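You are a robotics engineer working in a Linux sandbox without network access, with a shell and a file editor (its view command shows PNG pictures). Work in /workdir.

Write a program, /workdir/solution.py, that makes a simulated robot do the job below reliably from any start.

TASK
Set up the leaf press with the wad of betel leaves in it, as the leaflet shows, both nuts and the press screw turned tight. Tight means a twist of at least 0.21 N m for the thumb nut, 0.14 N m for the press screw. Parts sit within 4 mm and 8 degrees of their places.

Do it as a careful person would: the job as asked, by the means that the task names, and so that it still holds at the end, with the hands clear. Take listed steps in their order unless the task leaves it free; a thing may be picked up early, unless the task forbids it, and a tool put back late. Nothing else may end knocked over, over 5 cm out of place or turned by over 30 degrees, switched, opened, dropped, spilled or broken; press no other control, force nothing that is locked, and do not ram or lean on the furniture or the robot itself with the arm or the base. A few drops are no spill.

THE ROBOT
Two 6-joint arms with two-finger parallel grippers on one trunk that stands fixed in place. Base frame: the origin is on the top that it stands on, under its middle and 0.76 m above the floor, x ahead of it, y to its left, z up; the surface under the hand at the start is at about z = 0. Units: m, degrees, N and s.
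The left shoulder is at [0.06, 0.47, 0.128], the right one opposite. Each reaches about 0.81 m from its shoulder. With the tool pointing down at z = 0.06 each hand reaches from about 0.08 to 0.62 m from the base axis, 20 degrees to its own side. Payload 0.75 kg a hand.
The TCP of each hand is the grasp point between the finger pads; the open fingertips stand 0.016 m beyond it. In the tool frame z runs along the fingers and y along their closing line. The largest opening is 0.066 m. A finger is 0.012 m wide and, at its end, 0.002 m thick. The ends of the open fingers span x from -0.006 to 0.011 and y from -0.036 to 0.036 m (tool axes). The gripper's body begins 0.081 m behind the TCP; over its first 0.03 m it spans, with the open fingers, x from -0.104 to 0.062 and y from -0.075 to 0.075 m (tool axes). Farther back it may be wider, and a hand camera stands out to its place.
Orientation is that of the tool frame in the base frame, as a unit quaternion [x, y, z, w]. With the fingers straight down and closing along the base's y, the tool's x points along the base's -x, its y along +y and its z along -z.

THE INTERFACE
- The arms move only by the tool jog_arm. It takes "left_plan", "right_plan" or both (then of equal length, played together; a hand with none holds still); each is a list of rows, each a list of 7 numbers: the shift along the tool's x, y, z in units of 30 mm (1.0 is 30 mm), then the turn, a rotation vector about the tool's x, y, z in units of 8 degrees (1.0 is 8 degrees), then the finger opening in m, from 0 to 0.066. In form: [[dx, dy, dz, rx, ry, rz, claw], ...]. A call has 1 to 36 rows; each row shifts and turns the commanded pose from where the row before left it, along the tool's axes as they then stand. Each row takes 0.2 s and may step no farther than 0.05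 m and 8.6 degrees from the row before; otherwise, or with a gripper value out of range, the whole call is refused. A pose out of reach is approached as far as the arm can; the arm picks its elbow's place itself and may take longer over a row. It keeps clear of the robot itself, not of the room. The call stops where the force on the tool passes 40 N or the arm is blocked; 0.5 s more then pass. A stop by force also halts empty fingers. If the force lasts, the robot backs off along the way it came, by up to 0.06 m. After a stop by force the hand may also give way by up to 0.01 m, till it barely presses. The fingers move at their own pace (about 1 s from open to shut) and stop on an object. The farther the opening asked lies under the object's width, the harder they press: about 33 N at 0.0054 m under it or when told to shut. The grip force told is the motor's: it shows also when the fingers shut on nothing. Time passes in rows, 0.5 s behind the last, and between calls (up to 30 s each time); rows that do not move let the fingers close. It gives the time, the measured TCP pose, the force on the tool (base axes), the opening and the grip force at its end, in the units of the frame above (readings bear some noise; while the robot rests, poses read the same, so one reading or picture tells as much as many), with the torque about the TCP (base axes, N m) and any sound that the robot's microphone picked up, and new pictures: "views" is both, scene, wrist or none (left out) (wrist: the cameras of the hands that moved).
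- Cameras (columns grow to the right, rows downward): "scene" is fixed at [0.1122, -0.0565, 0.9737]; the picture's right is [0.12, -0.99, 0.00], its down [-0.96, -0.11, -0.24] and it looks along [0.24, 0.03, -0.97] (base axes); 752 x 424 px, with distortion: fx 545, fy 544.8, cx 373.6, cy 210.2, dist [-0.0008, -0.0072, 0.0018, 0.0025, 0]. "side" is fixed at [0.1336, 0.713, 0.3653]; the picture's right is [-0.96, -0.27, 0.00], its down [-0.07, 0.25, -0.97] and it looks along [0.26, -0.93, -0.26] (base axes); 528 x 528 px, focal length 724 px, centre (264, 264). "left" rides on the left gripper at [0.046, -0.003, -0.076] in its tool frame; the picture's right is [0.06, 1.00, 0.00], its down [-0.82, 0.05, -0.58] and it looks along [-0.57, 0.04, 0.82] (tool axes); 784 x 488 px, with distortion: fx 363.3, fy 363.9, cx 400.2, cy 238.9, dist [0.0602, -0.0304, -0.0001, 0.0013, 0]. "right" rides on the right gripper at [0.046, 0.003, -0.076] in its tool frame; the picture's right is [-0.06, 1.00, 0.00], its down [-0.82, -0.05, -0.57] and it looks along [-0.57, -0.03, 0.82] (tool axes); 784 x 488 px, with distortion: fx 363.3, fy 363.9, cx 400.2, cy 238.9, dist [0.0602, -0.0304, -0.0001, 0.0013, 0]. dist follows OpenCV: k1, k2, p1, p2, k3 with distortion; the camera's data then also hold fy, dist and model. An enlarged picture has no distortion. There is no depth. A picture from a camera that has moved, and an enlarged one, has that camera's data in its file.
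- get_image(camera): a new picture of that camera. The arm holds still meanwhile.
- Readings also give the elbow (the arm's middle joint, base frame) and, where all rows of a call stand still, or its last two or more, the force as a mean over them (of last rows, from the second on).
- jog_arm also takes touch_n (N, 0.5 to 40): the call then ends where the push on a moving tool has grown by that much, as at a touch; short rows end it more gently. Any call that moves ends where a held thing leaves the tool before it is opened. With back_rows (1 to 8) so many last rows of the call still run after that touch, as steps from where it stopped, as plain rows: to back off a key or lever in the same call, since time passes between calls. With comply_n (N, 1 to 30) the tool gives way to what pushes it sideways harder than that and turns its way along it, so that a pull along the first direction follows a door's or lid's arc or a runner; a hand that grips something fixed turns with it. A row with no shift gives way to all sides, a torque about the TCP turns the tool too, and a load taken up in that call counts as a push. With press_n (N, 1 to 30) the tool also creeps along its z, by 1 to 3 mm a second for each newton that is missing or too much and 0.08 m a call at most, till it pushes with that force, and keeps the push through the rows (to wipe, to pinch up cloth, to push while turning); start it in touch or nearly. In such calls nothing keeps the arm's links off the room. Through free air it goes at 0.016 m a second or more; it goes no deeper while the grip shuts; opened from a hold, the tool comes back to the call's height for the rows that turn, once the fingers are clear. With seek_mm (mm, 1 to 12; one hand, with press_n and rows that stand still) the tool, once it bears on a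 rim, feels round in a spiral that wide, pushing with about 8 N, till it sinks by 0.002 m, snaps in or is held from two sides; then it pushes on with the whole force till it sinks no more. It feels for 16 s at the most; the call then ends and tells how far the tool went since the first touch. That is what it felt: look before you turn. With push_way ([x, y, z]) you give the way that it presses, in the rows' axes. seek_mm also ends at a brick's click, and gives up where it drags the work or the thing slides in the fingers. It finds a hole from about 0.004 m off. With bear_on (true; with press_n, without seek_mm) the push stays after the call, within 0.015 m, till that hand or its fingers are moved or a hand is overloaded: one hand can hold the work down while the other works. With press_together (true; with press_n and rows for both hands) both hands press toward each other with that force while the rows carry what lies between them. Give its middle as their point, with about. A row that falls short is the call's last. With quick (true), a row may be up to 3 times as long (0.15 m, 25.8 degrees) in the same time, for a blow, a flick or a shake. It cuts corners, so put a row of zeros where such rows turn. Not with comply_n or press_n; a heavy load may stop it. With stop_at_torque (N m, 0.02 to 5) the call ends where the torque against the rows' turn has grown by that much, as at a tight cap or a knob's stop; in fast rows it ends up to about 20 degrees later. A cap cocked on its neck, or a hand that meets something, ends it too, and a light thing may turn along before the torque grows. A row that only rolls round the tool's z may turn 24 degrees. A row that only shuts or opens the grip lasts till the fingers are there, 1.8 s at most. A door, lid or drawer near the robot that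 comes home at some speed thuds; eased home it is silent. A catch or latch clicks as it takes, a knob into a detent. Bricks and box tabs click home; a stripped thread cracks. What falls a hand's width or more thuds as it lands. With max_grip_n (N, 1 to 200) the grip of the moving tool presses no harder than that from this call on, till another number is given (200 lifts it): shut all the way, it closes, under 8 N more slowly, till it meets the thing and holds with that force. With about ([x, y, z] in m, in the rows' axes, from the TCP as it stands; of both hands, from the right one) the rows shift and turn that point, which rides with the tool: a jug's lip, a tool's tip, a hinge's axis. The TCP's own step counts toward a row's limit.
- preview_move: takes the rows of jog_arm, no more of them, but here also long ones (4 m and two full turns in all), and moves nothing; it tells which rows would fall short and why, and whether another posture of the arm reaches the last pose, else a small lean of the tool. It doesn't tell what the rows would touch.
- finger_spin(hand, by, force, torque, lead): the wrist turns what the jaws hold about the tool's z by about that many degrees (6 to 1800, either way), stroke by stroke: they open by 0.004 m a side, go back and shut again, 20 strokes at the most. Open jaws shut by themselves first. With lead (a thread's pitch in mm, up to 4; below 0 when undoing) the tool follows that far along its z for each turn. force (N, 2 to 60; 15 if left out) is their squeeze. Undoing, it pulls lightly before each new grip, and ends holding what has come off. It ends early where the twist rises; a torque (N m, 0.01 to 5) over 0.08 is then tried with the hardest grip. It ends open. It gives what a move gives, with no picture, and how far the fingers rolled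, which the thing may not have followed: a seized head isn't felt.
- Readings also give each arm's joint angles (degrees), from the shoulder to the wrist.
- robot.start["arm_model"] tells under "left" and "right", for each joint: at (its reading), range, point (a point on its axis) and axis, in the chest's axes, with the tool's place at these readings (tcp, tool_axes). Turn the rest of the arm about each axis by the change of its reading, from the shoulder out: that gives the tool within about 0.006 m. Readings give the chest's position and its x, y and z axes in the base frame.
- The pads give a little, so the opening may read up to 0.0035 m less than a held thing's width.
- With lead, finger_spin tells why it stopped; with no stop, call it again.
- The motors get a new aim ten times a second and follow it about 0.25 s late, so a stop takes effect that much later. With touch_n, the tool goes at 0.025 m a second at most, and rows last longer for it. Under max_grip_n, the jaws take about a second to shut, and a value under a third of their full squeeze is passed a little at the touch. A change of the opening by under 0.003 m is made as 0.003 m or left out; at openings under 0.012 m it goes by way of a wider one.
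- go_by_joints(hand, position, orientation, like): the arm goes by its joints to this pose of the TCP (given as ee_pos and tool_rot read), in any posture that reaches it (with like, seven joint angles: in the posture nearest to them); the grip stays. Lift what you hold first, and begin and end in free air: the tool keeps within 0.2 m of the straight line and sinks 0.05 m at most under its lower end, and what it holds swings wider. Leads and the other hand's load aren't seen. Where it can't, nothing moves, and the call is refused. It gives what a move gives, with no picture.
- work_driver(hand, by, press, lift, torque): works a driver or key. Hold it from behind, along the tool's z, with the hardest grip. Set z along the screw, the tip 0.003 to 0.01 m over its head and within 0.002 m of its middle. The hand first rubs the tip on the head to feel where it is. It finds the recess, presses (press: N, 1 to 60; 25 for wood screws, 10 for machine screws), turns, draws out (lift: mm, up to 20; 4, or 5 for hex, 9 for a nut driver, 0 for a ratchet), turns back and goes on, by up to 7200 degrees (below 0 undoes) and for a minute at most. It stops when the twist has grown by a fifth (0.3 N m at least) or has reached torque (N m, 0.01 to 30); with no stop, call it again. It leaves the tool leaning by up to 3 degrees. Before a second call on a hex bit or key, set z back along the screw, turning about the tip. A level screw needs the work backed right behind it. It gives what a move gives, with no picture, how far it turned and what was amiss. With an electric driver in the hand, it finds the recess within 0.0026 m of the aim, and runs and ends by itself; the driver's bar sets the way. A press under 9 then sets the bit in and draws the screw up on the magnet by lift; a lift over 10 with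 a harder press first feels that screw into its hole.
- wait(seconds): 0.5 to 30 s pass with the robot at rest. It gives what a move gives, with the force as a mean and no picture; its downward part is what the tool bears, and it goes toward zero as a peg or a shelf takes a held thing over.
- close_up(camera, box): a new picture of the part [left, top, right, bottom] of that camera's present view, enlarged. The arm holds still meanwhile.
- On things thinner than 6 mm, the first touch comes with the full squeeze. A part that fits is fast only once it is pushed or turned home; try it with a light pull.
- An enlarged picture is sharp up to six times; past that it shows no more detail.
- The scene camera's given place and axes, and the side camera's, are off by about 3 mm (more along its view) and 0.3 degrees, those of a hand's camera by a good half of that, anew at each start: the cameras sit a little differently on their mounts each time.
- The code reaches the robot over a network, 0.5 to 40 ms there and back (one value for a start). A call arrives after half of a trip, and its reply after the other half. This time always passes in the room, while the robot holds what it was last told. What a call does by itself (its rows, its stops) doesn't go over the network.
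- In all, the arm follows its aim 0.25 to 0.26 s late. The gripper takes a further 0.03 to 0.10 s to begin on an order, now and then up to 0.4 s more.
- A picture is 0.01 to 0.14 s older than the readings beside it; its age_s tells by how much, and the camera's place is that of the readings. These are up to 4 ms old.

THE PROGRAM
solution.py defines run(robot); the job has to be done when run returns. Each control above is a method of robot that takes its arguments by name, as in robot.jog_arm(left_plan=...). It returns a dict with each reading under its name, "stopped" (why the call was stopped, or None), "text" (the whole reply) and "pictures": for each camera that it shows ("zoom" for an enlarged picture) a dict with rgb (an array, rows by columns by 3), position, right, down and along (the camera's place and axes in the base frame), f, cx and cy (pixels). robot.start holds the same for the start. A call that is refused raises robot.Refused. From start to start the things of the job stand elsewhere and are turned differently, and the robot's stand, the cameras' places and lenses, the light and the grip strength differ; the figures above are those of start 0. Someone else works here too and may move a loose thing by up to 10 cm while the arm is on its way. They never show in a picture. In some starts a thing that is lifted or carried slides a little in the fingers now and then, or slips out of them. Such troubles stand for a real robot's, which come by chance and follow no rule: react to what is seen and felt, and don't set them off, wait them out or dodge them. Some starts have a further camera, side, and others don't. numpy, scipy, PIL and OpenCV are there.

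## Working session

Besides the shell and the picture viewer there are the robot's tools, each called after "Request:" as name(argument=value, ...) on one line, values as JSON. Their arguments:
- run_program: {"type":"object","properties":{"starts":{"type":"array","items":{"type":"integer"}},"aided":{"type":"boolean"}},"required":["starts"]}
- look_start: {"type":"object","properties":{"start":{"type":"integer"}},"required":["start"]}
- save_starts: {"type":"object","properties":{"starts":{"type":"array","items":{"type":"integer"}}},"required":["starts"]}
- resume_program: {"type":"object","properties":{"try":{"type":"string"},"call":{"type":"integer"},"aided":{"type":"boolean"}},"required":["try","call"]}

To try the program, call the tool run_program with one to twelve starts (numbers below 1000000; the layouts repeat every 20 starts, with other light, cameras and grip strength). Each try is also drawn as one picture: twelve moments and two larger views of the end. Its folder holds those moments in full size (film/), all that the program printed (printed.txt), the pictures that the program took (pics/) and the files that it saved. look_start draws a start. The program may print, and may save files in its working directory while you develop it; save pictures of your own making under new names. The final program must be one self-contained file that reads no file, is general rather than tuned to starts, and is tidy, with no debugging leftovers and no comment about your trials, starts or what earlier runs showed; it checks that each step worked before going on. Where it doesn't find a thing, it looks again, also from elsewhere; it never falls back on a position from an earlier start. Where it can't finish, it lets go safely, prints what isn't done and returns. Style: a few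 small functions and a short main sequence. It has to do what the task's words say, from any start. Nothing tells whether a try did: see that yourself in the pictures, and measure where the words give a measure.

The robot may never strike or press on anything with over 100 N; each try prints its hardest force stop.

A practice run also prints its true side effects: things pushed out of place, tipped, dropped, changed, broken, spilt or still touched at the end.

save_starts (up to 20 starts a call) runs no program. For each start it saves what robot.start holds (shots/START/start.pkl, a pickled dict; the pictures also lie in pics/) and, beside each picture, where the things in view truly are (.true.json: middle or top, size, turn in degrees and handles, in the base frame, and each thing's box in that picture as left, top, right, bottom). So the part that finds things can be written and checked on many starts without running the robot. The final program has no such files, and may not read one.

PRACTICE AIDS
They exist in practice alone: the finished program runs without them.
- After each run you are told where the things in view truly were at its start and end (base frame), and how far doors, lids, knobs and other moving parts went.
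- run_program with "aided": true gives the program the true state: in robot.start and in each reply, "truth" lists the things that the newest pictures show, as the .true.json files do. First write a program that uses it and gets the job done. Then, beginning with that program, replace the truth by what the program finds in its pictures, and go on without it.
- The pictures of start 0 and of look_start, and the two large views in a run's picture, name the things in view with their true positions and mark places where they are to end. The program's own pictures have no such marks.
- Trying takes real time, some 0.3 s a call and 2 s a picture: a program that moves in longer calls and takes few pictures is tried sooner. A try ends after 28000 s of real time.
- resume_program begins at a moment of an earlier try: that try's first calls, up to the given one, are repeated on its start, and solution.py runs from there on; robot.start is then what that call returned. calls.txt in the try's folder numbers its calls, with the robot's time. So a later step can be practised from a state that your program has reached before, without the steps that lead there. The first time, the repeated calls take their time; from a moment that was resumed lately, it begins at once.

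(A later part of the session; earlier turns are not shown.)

View /workdir/runs/011_start3/film.png

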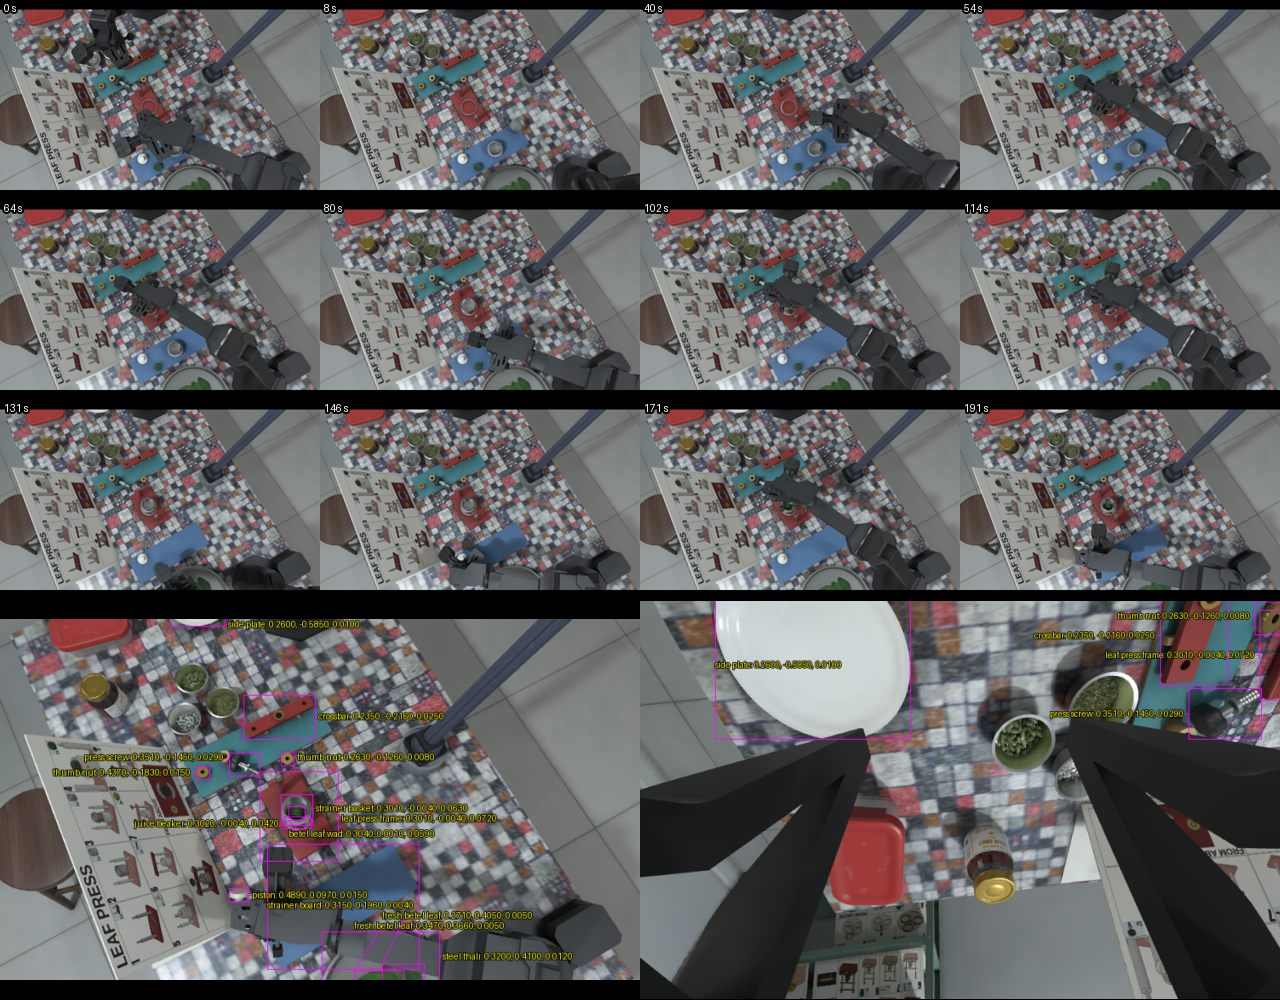

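```bash
cd /workdir && ls -la . src exp runs && wc -l src/* exp/*
```

```text
.:
total 168
drwxr-xr-x 10 agent agent  4096 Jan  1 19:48 .
drwxr-xr-x 22 root  root   4096 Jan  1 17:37 ..
drwxr-xr-x  2 agent agent  4096 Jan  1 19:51 __pycache__
-rwxr-xr-x  1 agent agent   174 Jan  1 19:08 build.sh
-rw-r--r--  1 agent agent  1426 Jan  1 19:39 dev.py
drwxr-xr-x  2 agent agent  4096 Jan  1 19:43 exp
-rw-r--r--  1 agent agent   762 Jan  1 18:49 mont.py
drwxr-xr-x  2 agent agent  4096 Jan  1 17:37 pics
drwxr-xr-x 22 agent agent  4096 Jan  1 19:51 runs
drwxr-xr-x 22 agent agent  4096 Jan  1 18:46 shots
-rw-r--r--  1 agent agent 54934 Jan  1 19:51 solution.py
drwxr-xr-x  2 agent agent  4096 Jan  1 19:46 src
drwxr-xr-x  3 agent agent  4096 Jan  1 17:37 start0
-rw-r--r--  1 agent agent  1255 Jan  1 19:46 t_det.py
-rw-r--r--  1 agent agent  1098 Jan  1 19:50 t_det2.py
-rw-r--r--  1 agent agent  1005 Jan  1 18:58 t_dim.py
-rw-r--r--  1 agent agent  3254 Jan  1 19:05 t_dim2.py
-rw-r--r--  1 agent agent  4103 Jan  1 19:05 t_dim3.py
-rw-r--r--  1 agent agent  1310 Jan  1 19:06 t_fin.py
-rw-r--r--  1 agent agent  2566 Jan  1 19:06 t_fin2.py
-rw-r--r--  1 agent agent  1259 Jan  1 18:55 t_hy.py
-rw-r--r--  1 agent agent  1361 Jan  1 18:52 t_loc.py
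-rw-r--r--  1 agent agent  1082 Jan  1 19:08 t_mask.py
-rw-r--r--  1 agent agent   839 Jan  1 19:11 t_reach.py
-rw-r--r--  1 agent agent  1589 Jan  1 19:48 t_scr.py
-rw-r--r--  1 agent agent   835 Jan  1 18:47 tab.py
drwxr-xr-x  2 agent agent  4096 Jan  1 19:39 v

exp:
total 36
drwxr-xr-x  2 agent agent 4096 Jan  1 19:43 .
drwxr-xr-x 10 agent agent 4096 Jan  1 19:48 ..
-rw-r--r--  1 agent agent 1464 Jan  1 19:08 collect.py
-rw-r--r--  1 agent agent 1198 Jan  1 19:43 common.py
-rw-r--r--  1 agent agent 7559 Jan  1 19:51 phys.py
-rw-r--r--  1 agent agent 2391 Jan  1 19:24 servo.py
-rw-r--r--  1 agent agent 2747 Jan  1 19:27 servo2.py
-rw-r--r--  1 agent agent  889 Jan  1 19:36 servo3.py

runs:
total 88
drwxr-xr-x 22 agent agent 4096 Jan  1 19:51 .
drwxr-xr-x 10 agent agent 4096 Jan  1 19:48 ..
drwxr-xr-x  4 agent agent 4096 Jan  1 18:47 002_start3
drwxr-xr-x  4 agent agent 4096 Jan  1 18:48 003_start0
drwxr-xr-x  4 agent agent 4096 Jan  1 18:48 003_start8
drwxr-xr-x  4 agent agent 4096 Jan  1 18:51 004_start0
drwxr-xr-x  4 agent agent 4096 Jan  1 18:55 005_start0
drwxr-xr-x  4 agent agent 4096 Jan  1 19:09 006_start20
drwxr-xr-x  4 agent agent 4096 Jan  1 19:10 006_start21
drwxr-xr-x  4 agent agent 4096 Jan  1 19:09 006_start22
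drwxr-xr-x  4 agent agent 4096 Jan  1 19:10 006_start23
drwxr-xr-x  4 agent agent 4096 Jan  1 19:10 006_start24
drwxr-xr-x  4 agent agent 4096 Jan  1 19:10 006_start25
drwxr-xr-x  4 agent agent 4096 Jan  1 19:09 006_start26
drwxr-xr-x  4 agent agent 4096 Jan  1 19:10 006_start27
drwxr-xr-x  4 agent agent 4096 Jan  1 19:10 006_start28
drwxr-xr-x  4 agent agent 4096 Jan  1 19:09 006_start29
drwxr-xr-x  4 agent agent 4096 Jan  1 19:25 007_start23
drwxr-xr-x  4 agent agent 4096 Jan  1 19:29 008_start23
drwxr-xr-x  4 agent agent 4096 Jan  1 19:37 009_start23
drwxr-xr-x  4 agent agent 4096 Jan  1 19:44 010_start3
drwxr-xr-x  4 agent agent 4096 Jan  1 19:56 011_start3

src:
total 72
drwxr-xr-x  2 agent agent 4096 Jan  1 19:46 .
drwxr-xr-x 10 agent agent 4096 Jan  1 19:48 ..
-rw-r--r--  1 agent agent 3346 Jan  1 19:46 a_cam.py
-rw-r--r--  1 agent agent 6321 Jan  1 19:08 b_map.py
-rw-r--r--  1 agent agent 2172 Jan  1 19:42 c_kin.py
-rw-r--r--  1 agent agent 4701 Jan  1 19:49 d_shape.py
-rw-r--r--  1 agent agent 2648 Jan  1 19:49 e_parts.py
-rw-r--r--  1 agent agent 9060 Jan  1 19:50 f_find.py
-rw-r--r--  1 agent agent 3439 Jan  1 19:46 f_fit.py
-rw-r--r--  1 agent agent 1823 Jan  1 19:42 f_room.py
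-rw-r--r--  1 agent agent 8741 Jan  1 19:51 g_arm.py
-rw-r--r--  1 agent agent 3902 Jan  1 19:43 h_plan.py
   96 src/a_cam.py
  113 src/b_map.py
   42 src/c_kin.py
   82 src/d_shape.py
   41 src/e_parts.py
  157 src/f_find.py
   65 src/f_fit.py
   32 src/f_room.py
  178 src/g_arm.py
   90 src/h_plan.py
   25 exp/collect.py
   15 exp/common.py
  123 exp/phys.py
   41 exp/servo.py
   46 exp/servo2.py
   18 exp/servo3.py
 1164 total
```

```bash
cd /workdir && cat src/a_cam.py src/b_map.py src/c_kin.py
```

```text
import numpy as np
import cv2
from scipy.optimize import least_squares
from scipy.spatial.transform import Rotation

UP = np.array([0.0, 0.0, 1.0])


def unit(v):
    v = np.asarray(v, float)
    return v / np.linalg.norm(v, axis=-1, keepdims=True)


def rot(v):
    return cv2.Rodrigues(np.asarray(v, float))[0]


def rotvec(R):
    return Rotation.from_matrix(R).as_rotvec()


def pose(R=None, p=(0, 0, 0)):
    T = np.eye(4)
    T[:3, :3] = np.eye(3) if R is None else R
    T[:3, 3] = p
    return T


def inv(T):
    return pose(T[:3, :3].T, -T[:3, :3].T @ T[:3, 3])


def apply(T, P):
    return np.asarray(P) @ T[:3, :3].T + T[:3, 3]


def nudge(T, x):
    return pose(rot(x[3:6]) @ T[:3, :3], T[:3, 3] + x[:3])


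def blur(img, sigma):
    return cv2.GaussianBlur(img, (0, 0), sigma)


def disc(r):
    return cv2.getStructuringElement(cv2.MORPH_ELLIPSE, (2 * r + 1, 2 * r + 1))


def grey_of(rgb):
    """The colour that a grey of middle brightness has in this picture."""
    c = np.log(blur(rgb.astype(np.float32), 1.5)[::4, ::4].reshape(-1, 3) + 8)
    c = c[c[:, 1] > np.percentile(c[:, 1], 35)]
    tint = c - c[:, 1:2]
    middle = np.median(tint, axis=0)
    for width in (0.15, 0.1, 0.07, 0.07):
        middle = np.average(tint, axis=0, weights=np.exp(-0.5 * ((tint - middle) ** 2).sum(axis=1) / width ** 2) + 1e-9)
    return np.exp(middle + np.percentile(c[:, 1], 35))


class View:
    """A picture without distortion, and the camera's pose T."""

    def __init__(self, pic, white=None):
        self.K = np.array([[pic["f"], 0, pic["cx"]], [0, pic.get("fy", pic["f"]), pic["cy"]], [0, 0, 1.0]])
        self.rgb = np.ascontiguousarray(pic["rgb"])
        self.free = np.full(self.rgb.shape[:2], 255, np.uint8)
        if "dist" in pic:
            self.rgb, self.free = (cv2.undistort(a, self.K, np.asarray(pic["dist"], float)) for a in (self.rgb, self.free))
        self.free = cv2.erode(self.free, disc(3), borderValue=0)
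        axes = np.array([pic["right"], pic["down"], pic["along"]], float).T
        self.T = self.told = pose(Rotation.from_matrix(axes).as_matrix(), pic["position"])
        self.white = grey_of(self.rgb) if white is None else white

    def shows(self, point, border=0):
        uv = self.project(point)
        return bool(np.all(uv > border) and np.all(uv < np.array(self.free.shape[::-1]) - border))

    def project(self, P, T=None):
        q = apply(inv(self.T if T is None else T), P)
        return (q[..., :2] / np.maximum(q[..., 2:], 1e-3)) * self.K[[0, 1], [0, 1]] + self.K[:2, 2]

    def cover(self, P, margin, T=None):
        """Takes the convex outline of these points out of the usable part of the picture."""
        hull = cv2.convexHull(np.clip(self.project(P, T), -9000, 9000).astype(np.int32))
        cv2.fillConvexPoly(self.free, hull, 0)
        cv2.polylines(self.free, [hull], True, 0, max(1, int(2 * margin)))

    def ortho(self, img, corner, size, step, z=0.0, T=None):
        Ti = inv(self.T if T is None else T)
        plane = np.array([[step, 0, corner[0]], [0, step, corner[1]], [0, 0, z], [0, 0, 1]])
        return cv2.warpPerspective(img, self.K @ Ti[:3] @ plane, size, flags=cv2.INTER_LINEAR | cv2.WARP_INVERSE_MAP)


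def gap(A, B):
    """Shift and turn that take pose B to pose A."""
    return np.r_[A[:3, 3] - B[:3, 3], rotvec(A[:3, :3] @ B[:3, :3].T)]
def pattern(rgb, ok, fine, wide):
    """Band-passed brightness with even contrast, blind to light, colour cast and what is not ok."""
    w = ok.astype(np.float32)
    g = np.log(rgb.astype(np.float32).mean(axis=2) + 12)
    mean = lambda a, s: blur(a * w, s) / (blur(w, s) + 1e-4)
    band = (mean(g, fine) - mean(g, wide)) * w
    energy = np.sqrt(mean(band * band, 2 * wide))
    return band / (energy + 0.03), energy


def peak(score):
    """Place (column, row) and height of the highest score, between pixels; None if it lies on the border."""
    _, top, _, (u, v) = cv2.minMaxLoc(score)
    if not (0 < u < score.shape[1] - 1 and 0 < v < score.shape[0] - 1):
        return None
    s = score[v - 1:v + 2, u - 1:u + 2].astype(float)
    g = np.array([s[1, 2] - s[1, 0], s[2, 1] - s[0, 1]]) / 2
    xy = (s[2, 2] + s[0, 0] - s[0, 2] - s[2, 0]) / 4
    H = np.array([[s[1, 0] + s[1, 2] - 2 * top, xy], [xy, s[0, 1] + s[2, 1] - 2 * top]])
    sharp = np.linalg.eigvalsh(-H)
    if sharp[0] < 0.12 * sharp[1] or sharp[1] <= 0:
        return None
    return np.array([u, v]) - np.clip(np.linalg.solve(H, g), -1, 1), top


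class Cloth:
    """The table top as the scene camera shows it; a hand camera finds its true pose on this pattern."""
    CORNER, SIZE, STEP = (-0.06, -0.56), (780, 1120), 0.001

    def __init__(self, views):
        total, weight = 0, 1e-6
        for view in views:
            w = (cv2.erode(self.flat(view, view.free), disc(1)) == 255) * view.K[0, 0] ** 6
            total, weight = total + self.flat(view, view.rgb) * w[..., None], weight + w
        self.rgb = (total / weight[..., None]).astype(np.uint8)
        self.ok = weight > 1
        self.hide(self.plain())

    def plain(self):
        """Where large things without the pattern lie: boards, plates, the leaflet, the arms."""
        rough = pattern(self.rgb, self.ok, 0.8, 2)[1]
        calm = cv2.morphologyEx((rough < 0.3 * np.median(rough[self.ok])).astype(np.uint8), cv2.MORPH_OPEN, disc(2))
        mask = np.zeros_like(calm)
        for outline in cv2.findContours(calm, cv2.RETR_EXTERNAL, cv2.CHAIN_APPROX_SIMPLE)[0]:
            if cv2.contourArea(outline) > 500:
                cv2.drawContours(mask, [outline], -1, 1, -1)
        return cv2.dilate(cv2.morphologyEx(mask, cv2.MORPH_CLOSE, disc(20)), disc(10)) > 0

    def flat(self, view, img, z=0.0):
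        return view.ortho(img, self.CORNER, self.SIZE, self.STEP, z)

    def hide(self, mask):
        self.ok &= ~mask
        small = cv2.resize(self.rgb, None, fx=0.5, fy=0.5, interpolation=cv2.INTER_AREA)
        self.layers = {1: (pattern(self.rgb, self.ok, 1.0, 4)[0], self.ok),
                       2: (pattern(small, self.ok[::2, ::2], 1.0, 6)[0], self.ok[::2, ::2])}

    def matches(self, view, T, level, half, reach, least):
        """Pairs of a point on the table and the pixel that shows it."""
        ref, ref_ok = self.layers[level]
        step = self.STEP * level
        corner = np.array(self.CORNER) + (level - 1) * self.STEP / 2
        soft = blur(view.rgb, max(0.3, 0.4 * step * view.K[0, 0] / T[2, 3] * 0.8))
        img = view.ortho(soft, corner, ref.shape[::-1], step, T=T)
        ok = view.ortho(view.free, corner, ref.shape[::-1], step, T=T) == 255
        v, u = np.mgrid[:ref.shape[0], :ref.shape[1]]
        dx, dy = corner[0] + u * step - T[0, 3], corner[1] + v * step - T[1, 3]
        ok &= (np.hypot(dx, dy) < 2.2 * T[2, 3]) & (dx * T[0, 2] + dy * T[1, 2] > T[2, 3] * T[2, 2])
        cur, energy = pattern(img, ok, 1.0, 2 + 2 * level)
        full = cv2.blur((ok & ref_ok if reach < 8 else ok).astype(np.float32), (2 * half + 1,) * 2) > (0.97 if level == 1 else 0.75)
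        use = full & (energy > 0.035)
        gap = max(half // 2, int(np.sqrt(use.sum() / 260)))
        m, points, pixels = half + reach, [], []
        for r, c in zip(*np.nonzero(use & (u % gap == 0) & (v % gap == 0))):
            if m <= r < ref.shape[0] - m and m <= c < ref.shape[1] - m:
                found = peak(cv2.matchTemplate(ref[r - m:r + m + 1, c - m:c + m + 1],
                                               cur[r - half:r + half + 1, c - half:c + half + 1], cv2.TM_CCOEFF_NORMED))
                if found and found[1] > least:
                    points.append([*(corner + (found[0] - reach + (c, r)) * step), 0])
                    pixels.append([*(corner + np.array([c, r]) * step), 0])
        return np.reshape(points, (-1, 3)), view.project(np.reshape(pixels, (-1, 3)), T)

    def locate(self, view, guess):
        """The camera's true pose and its covariance, from a guess that may be some degrees off; None if lost."""
        P, uv = self.matches(view, guess, 2, 10, int(np.clip(120 * guess[2, 3], 12, 32)), 0.45)
        if len(P) < 5:
            return None
        rays = unit(np.c_[(uv - view.K[:2, 2]) / view.K[[0, 1], [0, 1]], np.ones(len(uv))]) @ guess[:3, :3].T
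        aims = unit(P - guess[:3, 3])
        best = []
        for pair in np.random.default_rng(0).integers(len(P), size=(150, 2)):
            if rays[pair[0]] @ rays[pair[1]] < 0.995:
                turn = Rotation.align_vectors(aims[pair], rays[pair])[0]
                agree = np.flatnonzero(np.linalg.norm(turn.apply(rays) - aims, axis=1) < 0.025)
                if len(agree) > len(best) and turn.magnitude() < 0.25:
                    best = agree
        if len(best) < 5:
            return None
        x, P, uv = np.zeros(6), P[best], uv[best]
        for noise, level, half, reach in ((0.002, 2, 8, 6), (0.001, 1, 11, 4), (0.0004, 1, 11, 3), (0.0002, 0, 0, 0)):
            scale = view.K[0, 0] * noise / np.linalg.norm(P - guess[:3, 3], axis=1)[:, None]
            miss = lambda x: np.r_[((view.project(P, nudge(guess, x)) - uv) / scale).ravel(), x[:3] / 0.008, x[3:] / 0.15]
            fit = least_squares(miss, x, loss="cauchy", x_scale=0.01)
            x = fit.x
            if level:
                P, uv = self.matches(view, nudge(guess, x), level, half, reach, 0.6)
                if len(P) < 5:
                    return None
        good = np.linalg.norm(fit.fun[:-6].reshape(-1, 2), axis=1) < 2.5
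        view.dbg = (uv, good, np.median(np.linalg.norm(fit.fun[:-6].reshape(-1, 2), axis=1)))
        if good.sum() < 8:
            return None
        return nudge(guess, x), 4 * np.linalg.inv(fit.jac.T @ fit.jac)
def turn_z(a):
    return np.array([[np.cos(a), -np.sin(a), 0], [np.sin(a), np.cos(a), 0], [0, 0, 1]])


def turn_y(a):
    return np.array([[np.cos(a), 0, np.sin(a)], [0, 1, 0], [-np.sin(a), 0, np.cos(a)]])


class Linkage:
    """The arm's kinematics in radians and the base frame, with the elbow up and the wrist bent one way."""
    UPPER, FORE, HAND = np.array([0.0595, 0, 0.3]), 0.3, 0.1997
    KINK = np.arctan2(UPPER[0], UPPER[2])
    LIMITS = np.radians([[-170, -100, 14, -165, 12, -168], [170, 68, 170, 165, 123, 168]])

    def __init__(self, start, side):
        chest = pose(np.array(start["chest axes"], float).T, start["chest position"])
        self.shoulder = apply(chest, start["arm_model"][side]["point"][1])

    def forward(self, q, jacobian=False):
        waist = turn_z(q[0])
        elbow = self.shoulder + waist @ turn_y(q[1]) @ self.UPPER
        fore = waist @ turn_y(q[1] + q[2]) @ turn_z(q[3])
        wrist = elbow + fore[:, 2] * self.FORE
        R = fore @ turn_y(q[4]) @ turn_z(q[5])
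        T = pose(R, wrist + R[:, 2] * self.HAND)
        if not jacobian:
            return T
        axes = np.array([UP, waist[:, 1], waist[:, 1], fore[:, 2], fore[:, 1], R[:, 2]])
        return np.c_[np.cross(axes, T[:3, 3] - [self.shoulder, self.shoulder, elbow, wrist, wrist, wrist]), axes].T

    def solve(self, T):
        """Joint angles for this pose; where it is too far, those of the stretched arm."""
        w, upper = T[:3, 3] - T[:3, 2] * self.HAND - self.shoulder, np.linalg.norm(self.UPPER)
        bend = np.arccos(np.clip((w @ w - upper ** 2 - self.FORE ** 2) / (2 * upper * self.FORE), -1, 1))
        lean = np.arctan2(np.hypot(*w[:2]), w[2]) - np.arctan2(self.FORE * np.sin(bend), upper + self.FORE * np.cos(bend))
        q = [np.arctan2(w[1], w[0]), lean - self.KINK, bend + self.KINK]
        M = (turn_z(q[0]) @ turn_y(q[1] + q[2])).T @ T[:3, :3]
        return np.array(q + [np.arctan2(M[1, 2], M[0, 2]), np.arccos(np.clip(M[2, 2], -1, 1)), np.arctan2(M[2, 1], -M[2, 0])])

    def spare(self, q):
        """How far each joint is from its nearer limit."""
        return np.minimum(q - self.LIMITS[0], self.LIMITS[1] - q)
```

```bash
cd /workdir && cat src/d_shape.py src/e_parts.py src/f_fit.py
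```

```text
class Shape:
    """Turned pieces (x of the axis, outline of (radius, z) points) and boxes (lowest corner, highest corner), in mm.
    From the height dark on, edges show only against the background."""

    def __init__(self, turned, boxes=(), dark=1000):
        self.dark = dark / 1000
        self.turned = [(x / 1000, np.array(outline, float) / 1000) for x, outline in turned]
        self.boxes = np.array(boxes, float).reshape(-1, 2, 3) / 1000
        self.tables = []
        for _, outline in self.turned:
            table = np.zeros((1200, 200), np.uint8)
            cv2.fillPoly(table, [np.round((outline + (0, 0.1)) * 4000).astype(np.int32)], 1)
            self.tables.append(cv2.erode(table, disc(1)) > 0)
        self.skin, self.pieces = np.vstack(self.surfaces(0.001)), self.surfaces(0.006)
        self.points = np.vstack(self.pieces)

    def surfaces(self, spacing):
        """Points all over each piece."""
        pieces = []
        for x, outline in self.turned:
            a = np.linspace(0, 2 * np.pi, 8 + int(2 * np.pi * outline[:, 0].max() / spacing))
            r, z = np.vstack([outline[:1]] + [between(p, q, spacing) for p, q in zip(outline, outline[1:])]).T
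            pieces.append(np.c_[x + np.outer(r, np.cos(a)).ravel(), np.outer(r, np.sin(a)).ravel(), np.repeat(z, len(a))])
        return pieces + [frustum((*lo[:2], *hi[:2], lo[2]), (*lo[:2], *hi[:2], hi[2]), spacing) for lo, hi in self.boxes]

    def inside(self, P):
        row = np.clip((P[..., 2] + 0.1) * 4000 + 0.5, 0, 1199).astype(int)
        hit = np.zeros(P.shape[:-1], bool)
        for (x, _), table in zip(self.turned, self.tables):
            hit |= table[row, np.minimum(np.hypot(P[..., 0] - x, P[..., 1]) * 4000 + 0.5, 199).astype(int)]
        for lo, hi in self.boxes:
            hit |= ((P > lo + 3e-4) & (P < hi - 3e-4)).all(axis=-1)
        return hit

    def hides(self, P, eye, reach=0.09):
        steps = 0.0008 + reach * np.linspace(0, 1, 48) ** 1.6
        return self.inside(P[:, None] + unit(eye - P)[:, None] * steps[:, None]).any(axis=1)

    def edges(self, eye, spacing):
        """Points on the edges and outlines that the eye sees, and their tangents."""
        points, tangents, lines = [], [], []
        for x, outline in self.turned:
            to_eye = eye - (x, 0, 0)
            for i in np.flatnonzero(outline[:, 0] > 0):
                r, z = outline[i]
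                a = np.linspace(0, 2 * np.pi, max(12, int(2 * np.pi * r / spacing)), endpoint=False)
                if z >= self.dark and r > 0.01:
                    out = to_eye[0] * np.cos(a) + to_eye[1] * np.sin(a) - r
                    before, after = (dz * out > dr * (to_eye[2] - z) for dr, dz in np.diff(outline[i - 1:i + 2], axis=0))
                    a = a[before != after]
                points.append(np.c_[x + r * np.cos(a), r * np.sin(a), z + 0 * a])
                tangents.append(np.c_[-np.sin(a), np.cos(a), 0 * a])
            for (r0, z0), (r1, z1) in zip(outline, outline[1:]):
                if z1 - z0 > 0.003 and r0 > 0:
                    c = (r0 + (r1 - r0) * (to_eye[2] - z0) / (z1 - z0)) / (np.hypot(*to_eye[:2]) + 1e-9)
                    for a in np.arctan2(to_eye[1], to_eye[0]) + np.arccos(np.clip(c, -1, 1)) * np.array([1, -1] if abs(c) < 1 else []):
                        lines.append([(x + r * np.cos(a), r * np.sin(a), z) for r, z in ((r0, z0), (r1, z1))])
        for (x0, y0, z0), (x1, y1, z1) in self.boxes:
            ring = [(x1, y1), (x0, y1), (x0, y0), (x1, y0), (x1, y1)]
            for a, b in zip(ring, ring[1:]):
                lines += [[(*a, z0), (*b, z0)], [(*a, z1), (*b, z1)], [(*a, z0), (*a, z1)]]
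        for a, b in np.array(lines):
            n = max(1, int(np.linalg.norm(b - a) / spacing))
            points.append(a + (b - a) * ((np.arange(n) + 0.5) / n)[:, None])
            tangents.append(np.tile(unit(b - a), (n, 1)))
        points, tangents = np.vstack(points), np.vstack(tangents)
        seen = ~self.hides(points, eye)
        return points[seen], tangents[seen]


def between(a, b, spacing):
    a, b = np.asarray(a, float), np.asarray(b, float)
    return np.linspace(a, b, 2 + int(np.abs(b - a).max() / spacing))


def frustum(first, last, spacing):
    """Points on the body between two level rectangles, each given as (x0, y0, x1, y1, z)."""
    points, layers = [], between(first, last, spacing)
    for i, (x0, y0, x1, y1, z) in enumerate(layers):
        grid = np.stack(np.meshgrid(between(x0, x1, spacing), between(y0, y1, spacing), z), axis=-1)[:, :, 0]
        points += [grid.reshape(-1, 3)] if i in (0, len(layers) - 1) else [grid[0], grid[-1], grid[:, 0], grid[:, -1]]
    return np.vstack(points)
POST_X = 62.0
BOARD = ((-160, -52.5, 0), (160, 52.5, 8))
POST = [(0, 14), (7.2, 14), (7.2, 118), (4, 118), (4, 141.7), (2.8, 143), (0, 143)]
SHAPES = {
    "blue board": Shape([], [BOARD]),
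    "teal board": Shape([(75, [(13, 8), (13, 34), (6.5, 34)])], [BOARD] + [((x - 4, -48, 8), (x + 4, -8, 18)) for x in (-30, -110)]),
    "frame": Shape([(0, [(34, 14), (34, 19.8), (30.7, 19.8), (30.4, 14)]), (POST_X, POST), (-POST_X, POST)], [((-85, -48, 0.5), (85, 48, 13.2))]),
    "beaker": Shape([(0, [(0, 0), (27.5, 0), (29, 1.5), (29, 52), (27.3, 51.2), (27.3, 2), (0, 2)])]),
    "basket": Shape([(0, [(0, 0), (22, 0), (24.3, 3), (24.3, 30), (31, 30), (31, 33), (24.3, 33), (24.3, 49), (22.1, 47), (22.1, 2), (0, 2)])]),
    "wad": Shape([(0, [(0, 0), (16, 0), (15.5, 17.5), (0, 17.5)])]),
    "piston": Shape([(0, [(0, 0), (19, 0), (20.4, 1), (20.4, 8.8), (8, 12), (8, 44.3), (0, 44.3)])]),
    "crossbar": Shape([(0, [(12, 11), (12, 14), (7.6, 14)]), (POST_X, [(4.8, 11)]), (-POST_X, [(4.8, 11)])], [((-80, -15, 0), (80, 15, 11))]),
    "nut": Shape([(0, [(4.2, 0), (8, 0), (8, 4.6), (13.6, 4.6), (13.1, 14), (4.2, 14)])]),
    "screw": Shape([(0, [(0, 0), (4, 0), (5.8, 3.5), (5.8, 24), (11, 24), (11, 28), (6, 28), (6, 46), (17, 46), (20.6, 48.8), (20.6, 59.2),
                         (17, 62), (0, 62)])], dark=46),
}


class Fingers:
    """The outlines of the two finger ends in the tool frame."""
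    LINES = np.array([[(7.5, 0, 16.9), (-0.7, 0, 16.9)], [(-1.7, 0, 16.9), (-16.7, 4.1, -25)], [(8.5, 4.2, 14), (14.6, 15.8, -15)]]) / 1000
    WEDGE = np.array([(-1.7, 0, 17), (8.5, 0, 17), (8.5, 3, 17), (-21, 5, -36), (19, 5, -36), (19, 24, -36), (-21, 24, -36)]) / 1000
    ROOT = np.array([(x, y, z) for x in (-22, 30) for y in (5, 26) for z in (-42, -66)]) / 1000

    def __init__(self, opening):
        self.both = lambda P: [(P + (0, opening / 2, 0)) * (1, side, 1) for side in (1, -1)]

    def edges(self, eye, spacing):
        lines = np.vstack(self.both(self.LINES))
        a, b = np.repeat(lines, 14, axis=0).transpose(1, 0, 2)
        return a + (b - a) * np.tile(np.linspace(0.1, 1, 14), len(lines))[:, None], unit(b - a)


FINGER = np.vstack([frustum((-3, 0, 9.5, 3, 17), (-21, 5, 19, 24, -36), 4), frustum((-21, 5, 19, 24, -36), (-22, 5, 30, 26, -75), 8)]) / 1000
BODY = np.vstack([frustum((x0, -y, x1, y, z0), (x0, -y, x1, y, z1), 9) for x0, x1, y, z0, z1 in
                  ((-25, 25, 75, -75, -112), (25, 64, 14, -74, -102), (-106, -25, 35, -105, -145), (-38, 38, 42, -112, -240))]) / 1000


def hand_points(opening):
    finger = FINGER + (0, opening / 2, 0)
    return np.vstack([finger, finger * (1, -1, 1), BODY])
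def sample(img, uv):
    uv = uv.astype(np.float32)
    return cv2.remap(img, uv[..., 0], uv[..., 1], cv2.INTER_LINEAR)


def slopes(view):
    if not hasattr(view, "slopes"):
        img = blur(view.rgb.astype(np.float32), 0.8)
        level = blur(img.mean(axis=2), 3)[..., None] + 25
        view.slopes = [cv2.Scharr(img, cv2.CV_32F, *way) / (32 * level) for way in ((1, 0), (0, 1))]
    return view.slopes


def edge_marks(view, shape, T, width, others):
    """Per model edge point: how it moves across the edge with the pose, and the picture's edges near it."""
    eye = view.T[:3, 3]
    pixel = np.linalg.norm(T[:3, 3] - eye) / view.K[0, 0]
    P, tangent = shape.edges(apply(inv(T), eye), max(3 * pixel, 0.0015, width / 2))
    P, tangent = apply(T, P), tangent @ T[:3, :3].T
    uv = view.project(P)
    keep = sample(view.free, uv[None])[0] == 255
    for other, place in others:
        keep &= ~other.hides(apply(inv(place), P), apply(inv(place), eye), 0.16)
    if keep.sum() < 6:
        return None
    P, tangent, uv = P[keep], tangent[keep], uv[keep]
    along = unit(view.project(P + 1e-4 * tangent) - uv + 1e-12)
    normal = along[:, ::-1] * (1, -1)
    G = np.stack([((view.project(P + 1e-5 * e) - uv) * normal).sum(axis=1) * 1e5 for e in np.eye(3)], axis=1)
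    sigma = max(width / pixel, 0.9)
    t = np.arange(-np.ceil(2.5 * sigma) - 1, np.ceil(2.5 * sigma) + 2)
    spots = uv[:, None] + normal[:, None] * t[:, None]
    gx, gy = (sum(sample(g, spots + k * along[:, None]) for k in (-1.2, 0, 1.2)) / 3 for g in slopes(view))
    across, aside = (np.linalg.norm(gx * n[:, None, :1] + gy * n[:, None, 1:], axis=2) for n in (normal, along))
    a, b, c = across[:, :-2], across[:, 1:-1], across[:, 2:]
    strength = b ** 2 / (b ** 2 + 6 * aside[:, 1:-1] ** 2 + 0.045 ** 2) * ((b >= a) & (b > c))
    strength *= sample(view.free, spots[:, 1:-1]) == 255
    offset = t[1:-1] + np.clip(0.5 * (c - a) / (2 * b - a - c + 1e-9), -0.5, 0.5)
    return np.c_[G, np.cross(P - T[:3, 3], G)], offset, strength, sigma, keep.mean(), uv


def fit(shape, T, views, spread, widths=(0.002, 0.001, 0.0005, 0.0003), others=(), about=None):
    """Lays the shape's edges on the pictures' edges. spread: how far each of the six pose values may be off.
    Gives the pose, the share of the edges that were found, and the share that was in sight."""
    about, stiff = T if about is None else about, np.diag(1 / np.square(spread))
    found = sight = 0.0
    views = [view for view in views if view.shows(T[:3, 3], -0.3 * view.free.shape[0])]
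    for width in widths:
        marks = [m for m in (edge_marks(view, shape, T, width, others) for view in views) if m]
        if not marks:
            return T, 0.0, 0.0
        x, away = np.zeros(6), gap(T, about)
        for _ in range(5):
            H, g, hits = stiff.copy(), -stiff @ (away + x), []
            for J, offset, strength, sigma, *_ in marks:
                miss = offset - (J @ x)[:, None]
                w = strength * np.exp(-0.5 * (miss / sigma) ** 2)
                weight = 1 / (w.sum(axis=1) + 0.15) / (2.5 * sigma) ** 2
                H += J.T @ (J * (w.sum(axis=1) * weight)[:, None])
                g += J.T @ ((w * miss).sum(axis=1) * weight)
                hits.append(w.max(axis=1))
            x += np.linalg.solve(H, g)
        T = nudge(T, x)
        found, sight = np.concatenate(hits).mean(), max(m[4] for m in marks)
    return T, found, sight
```

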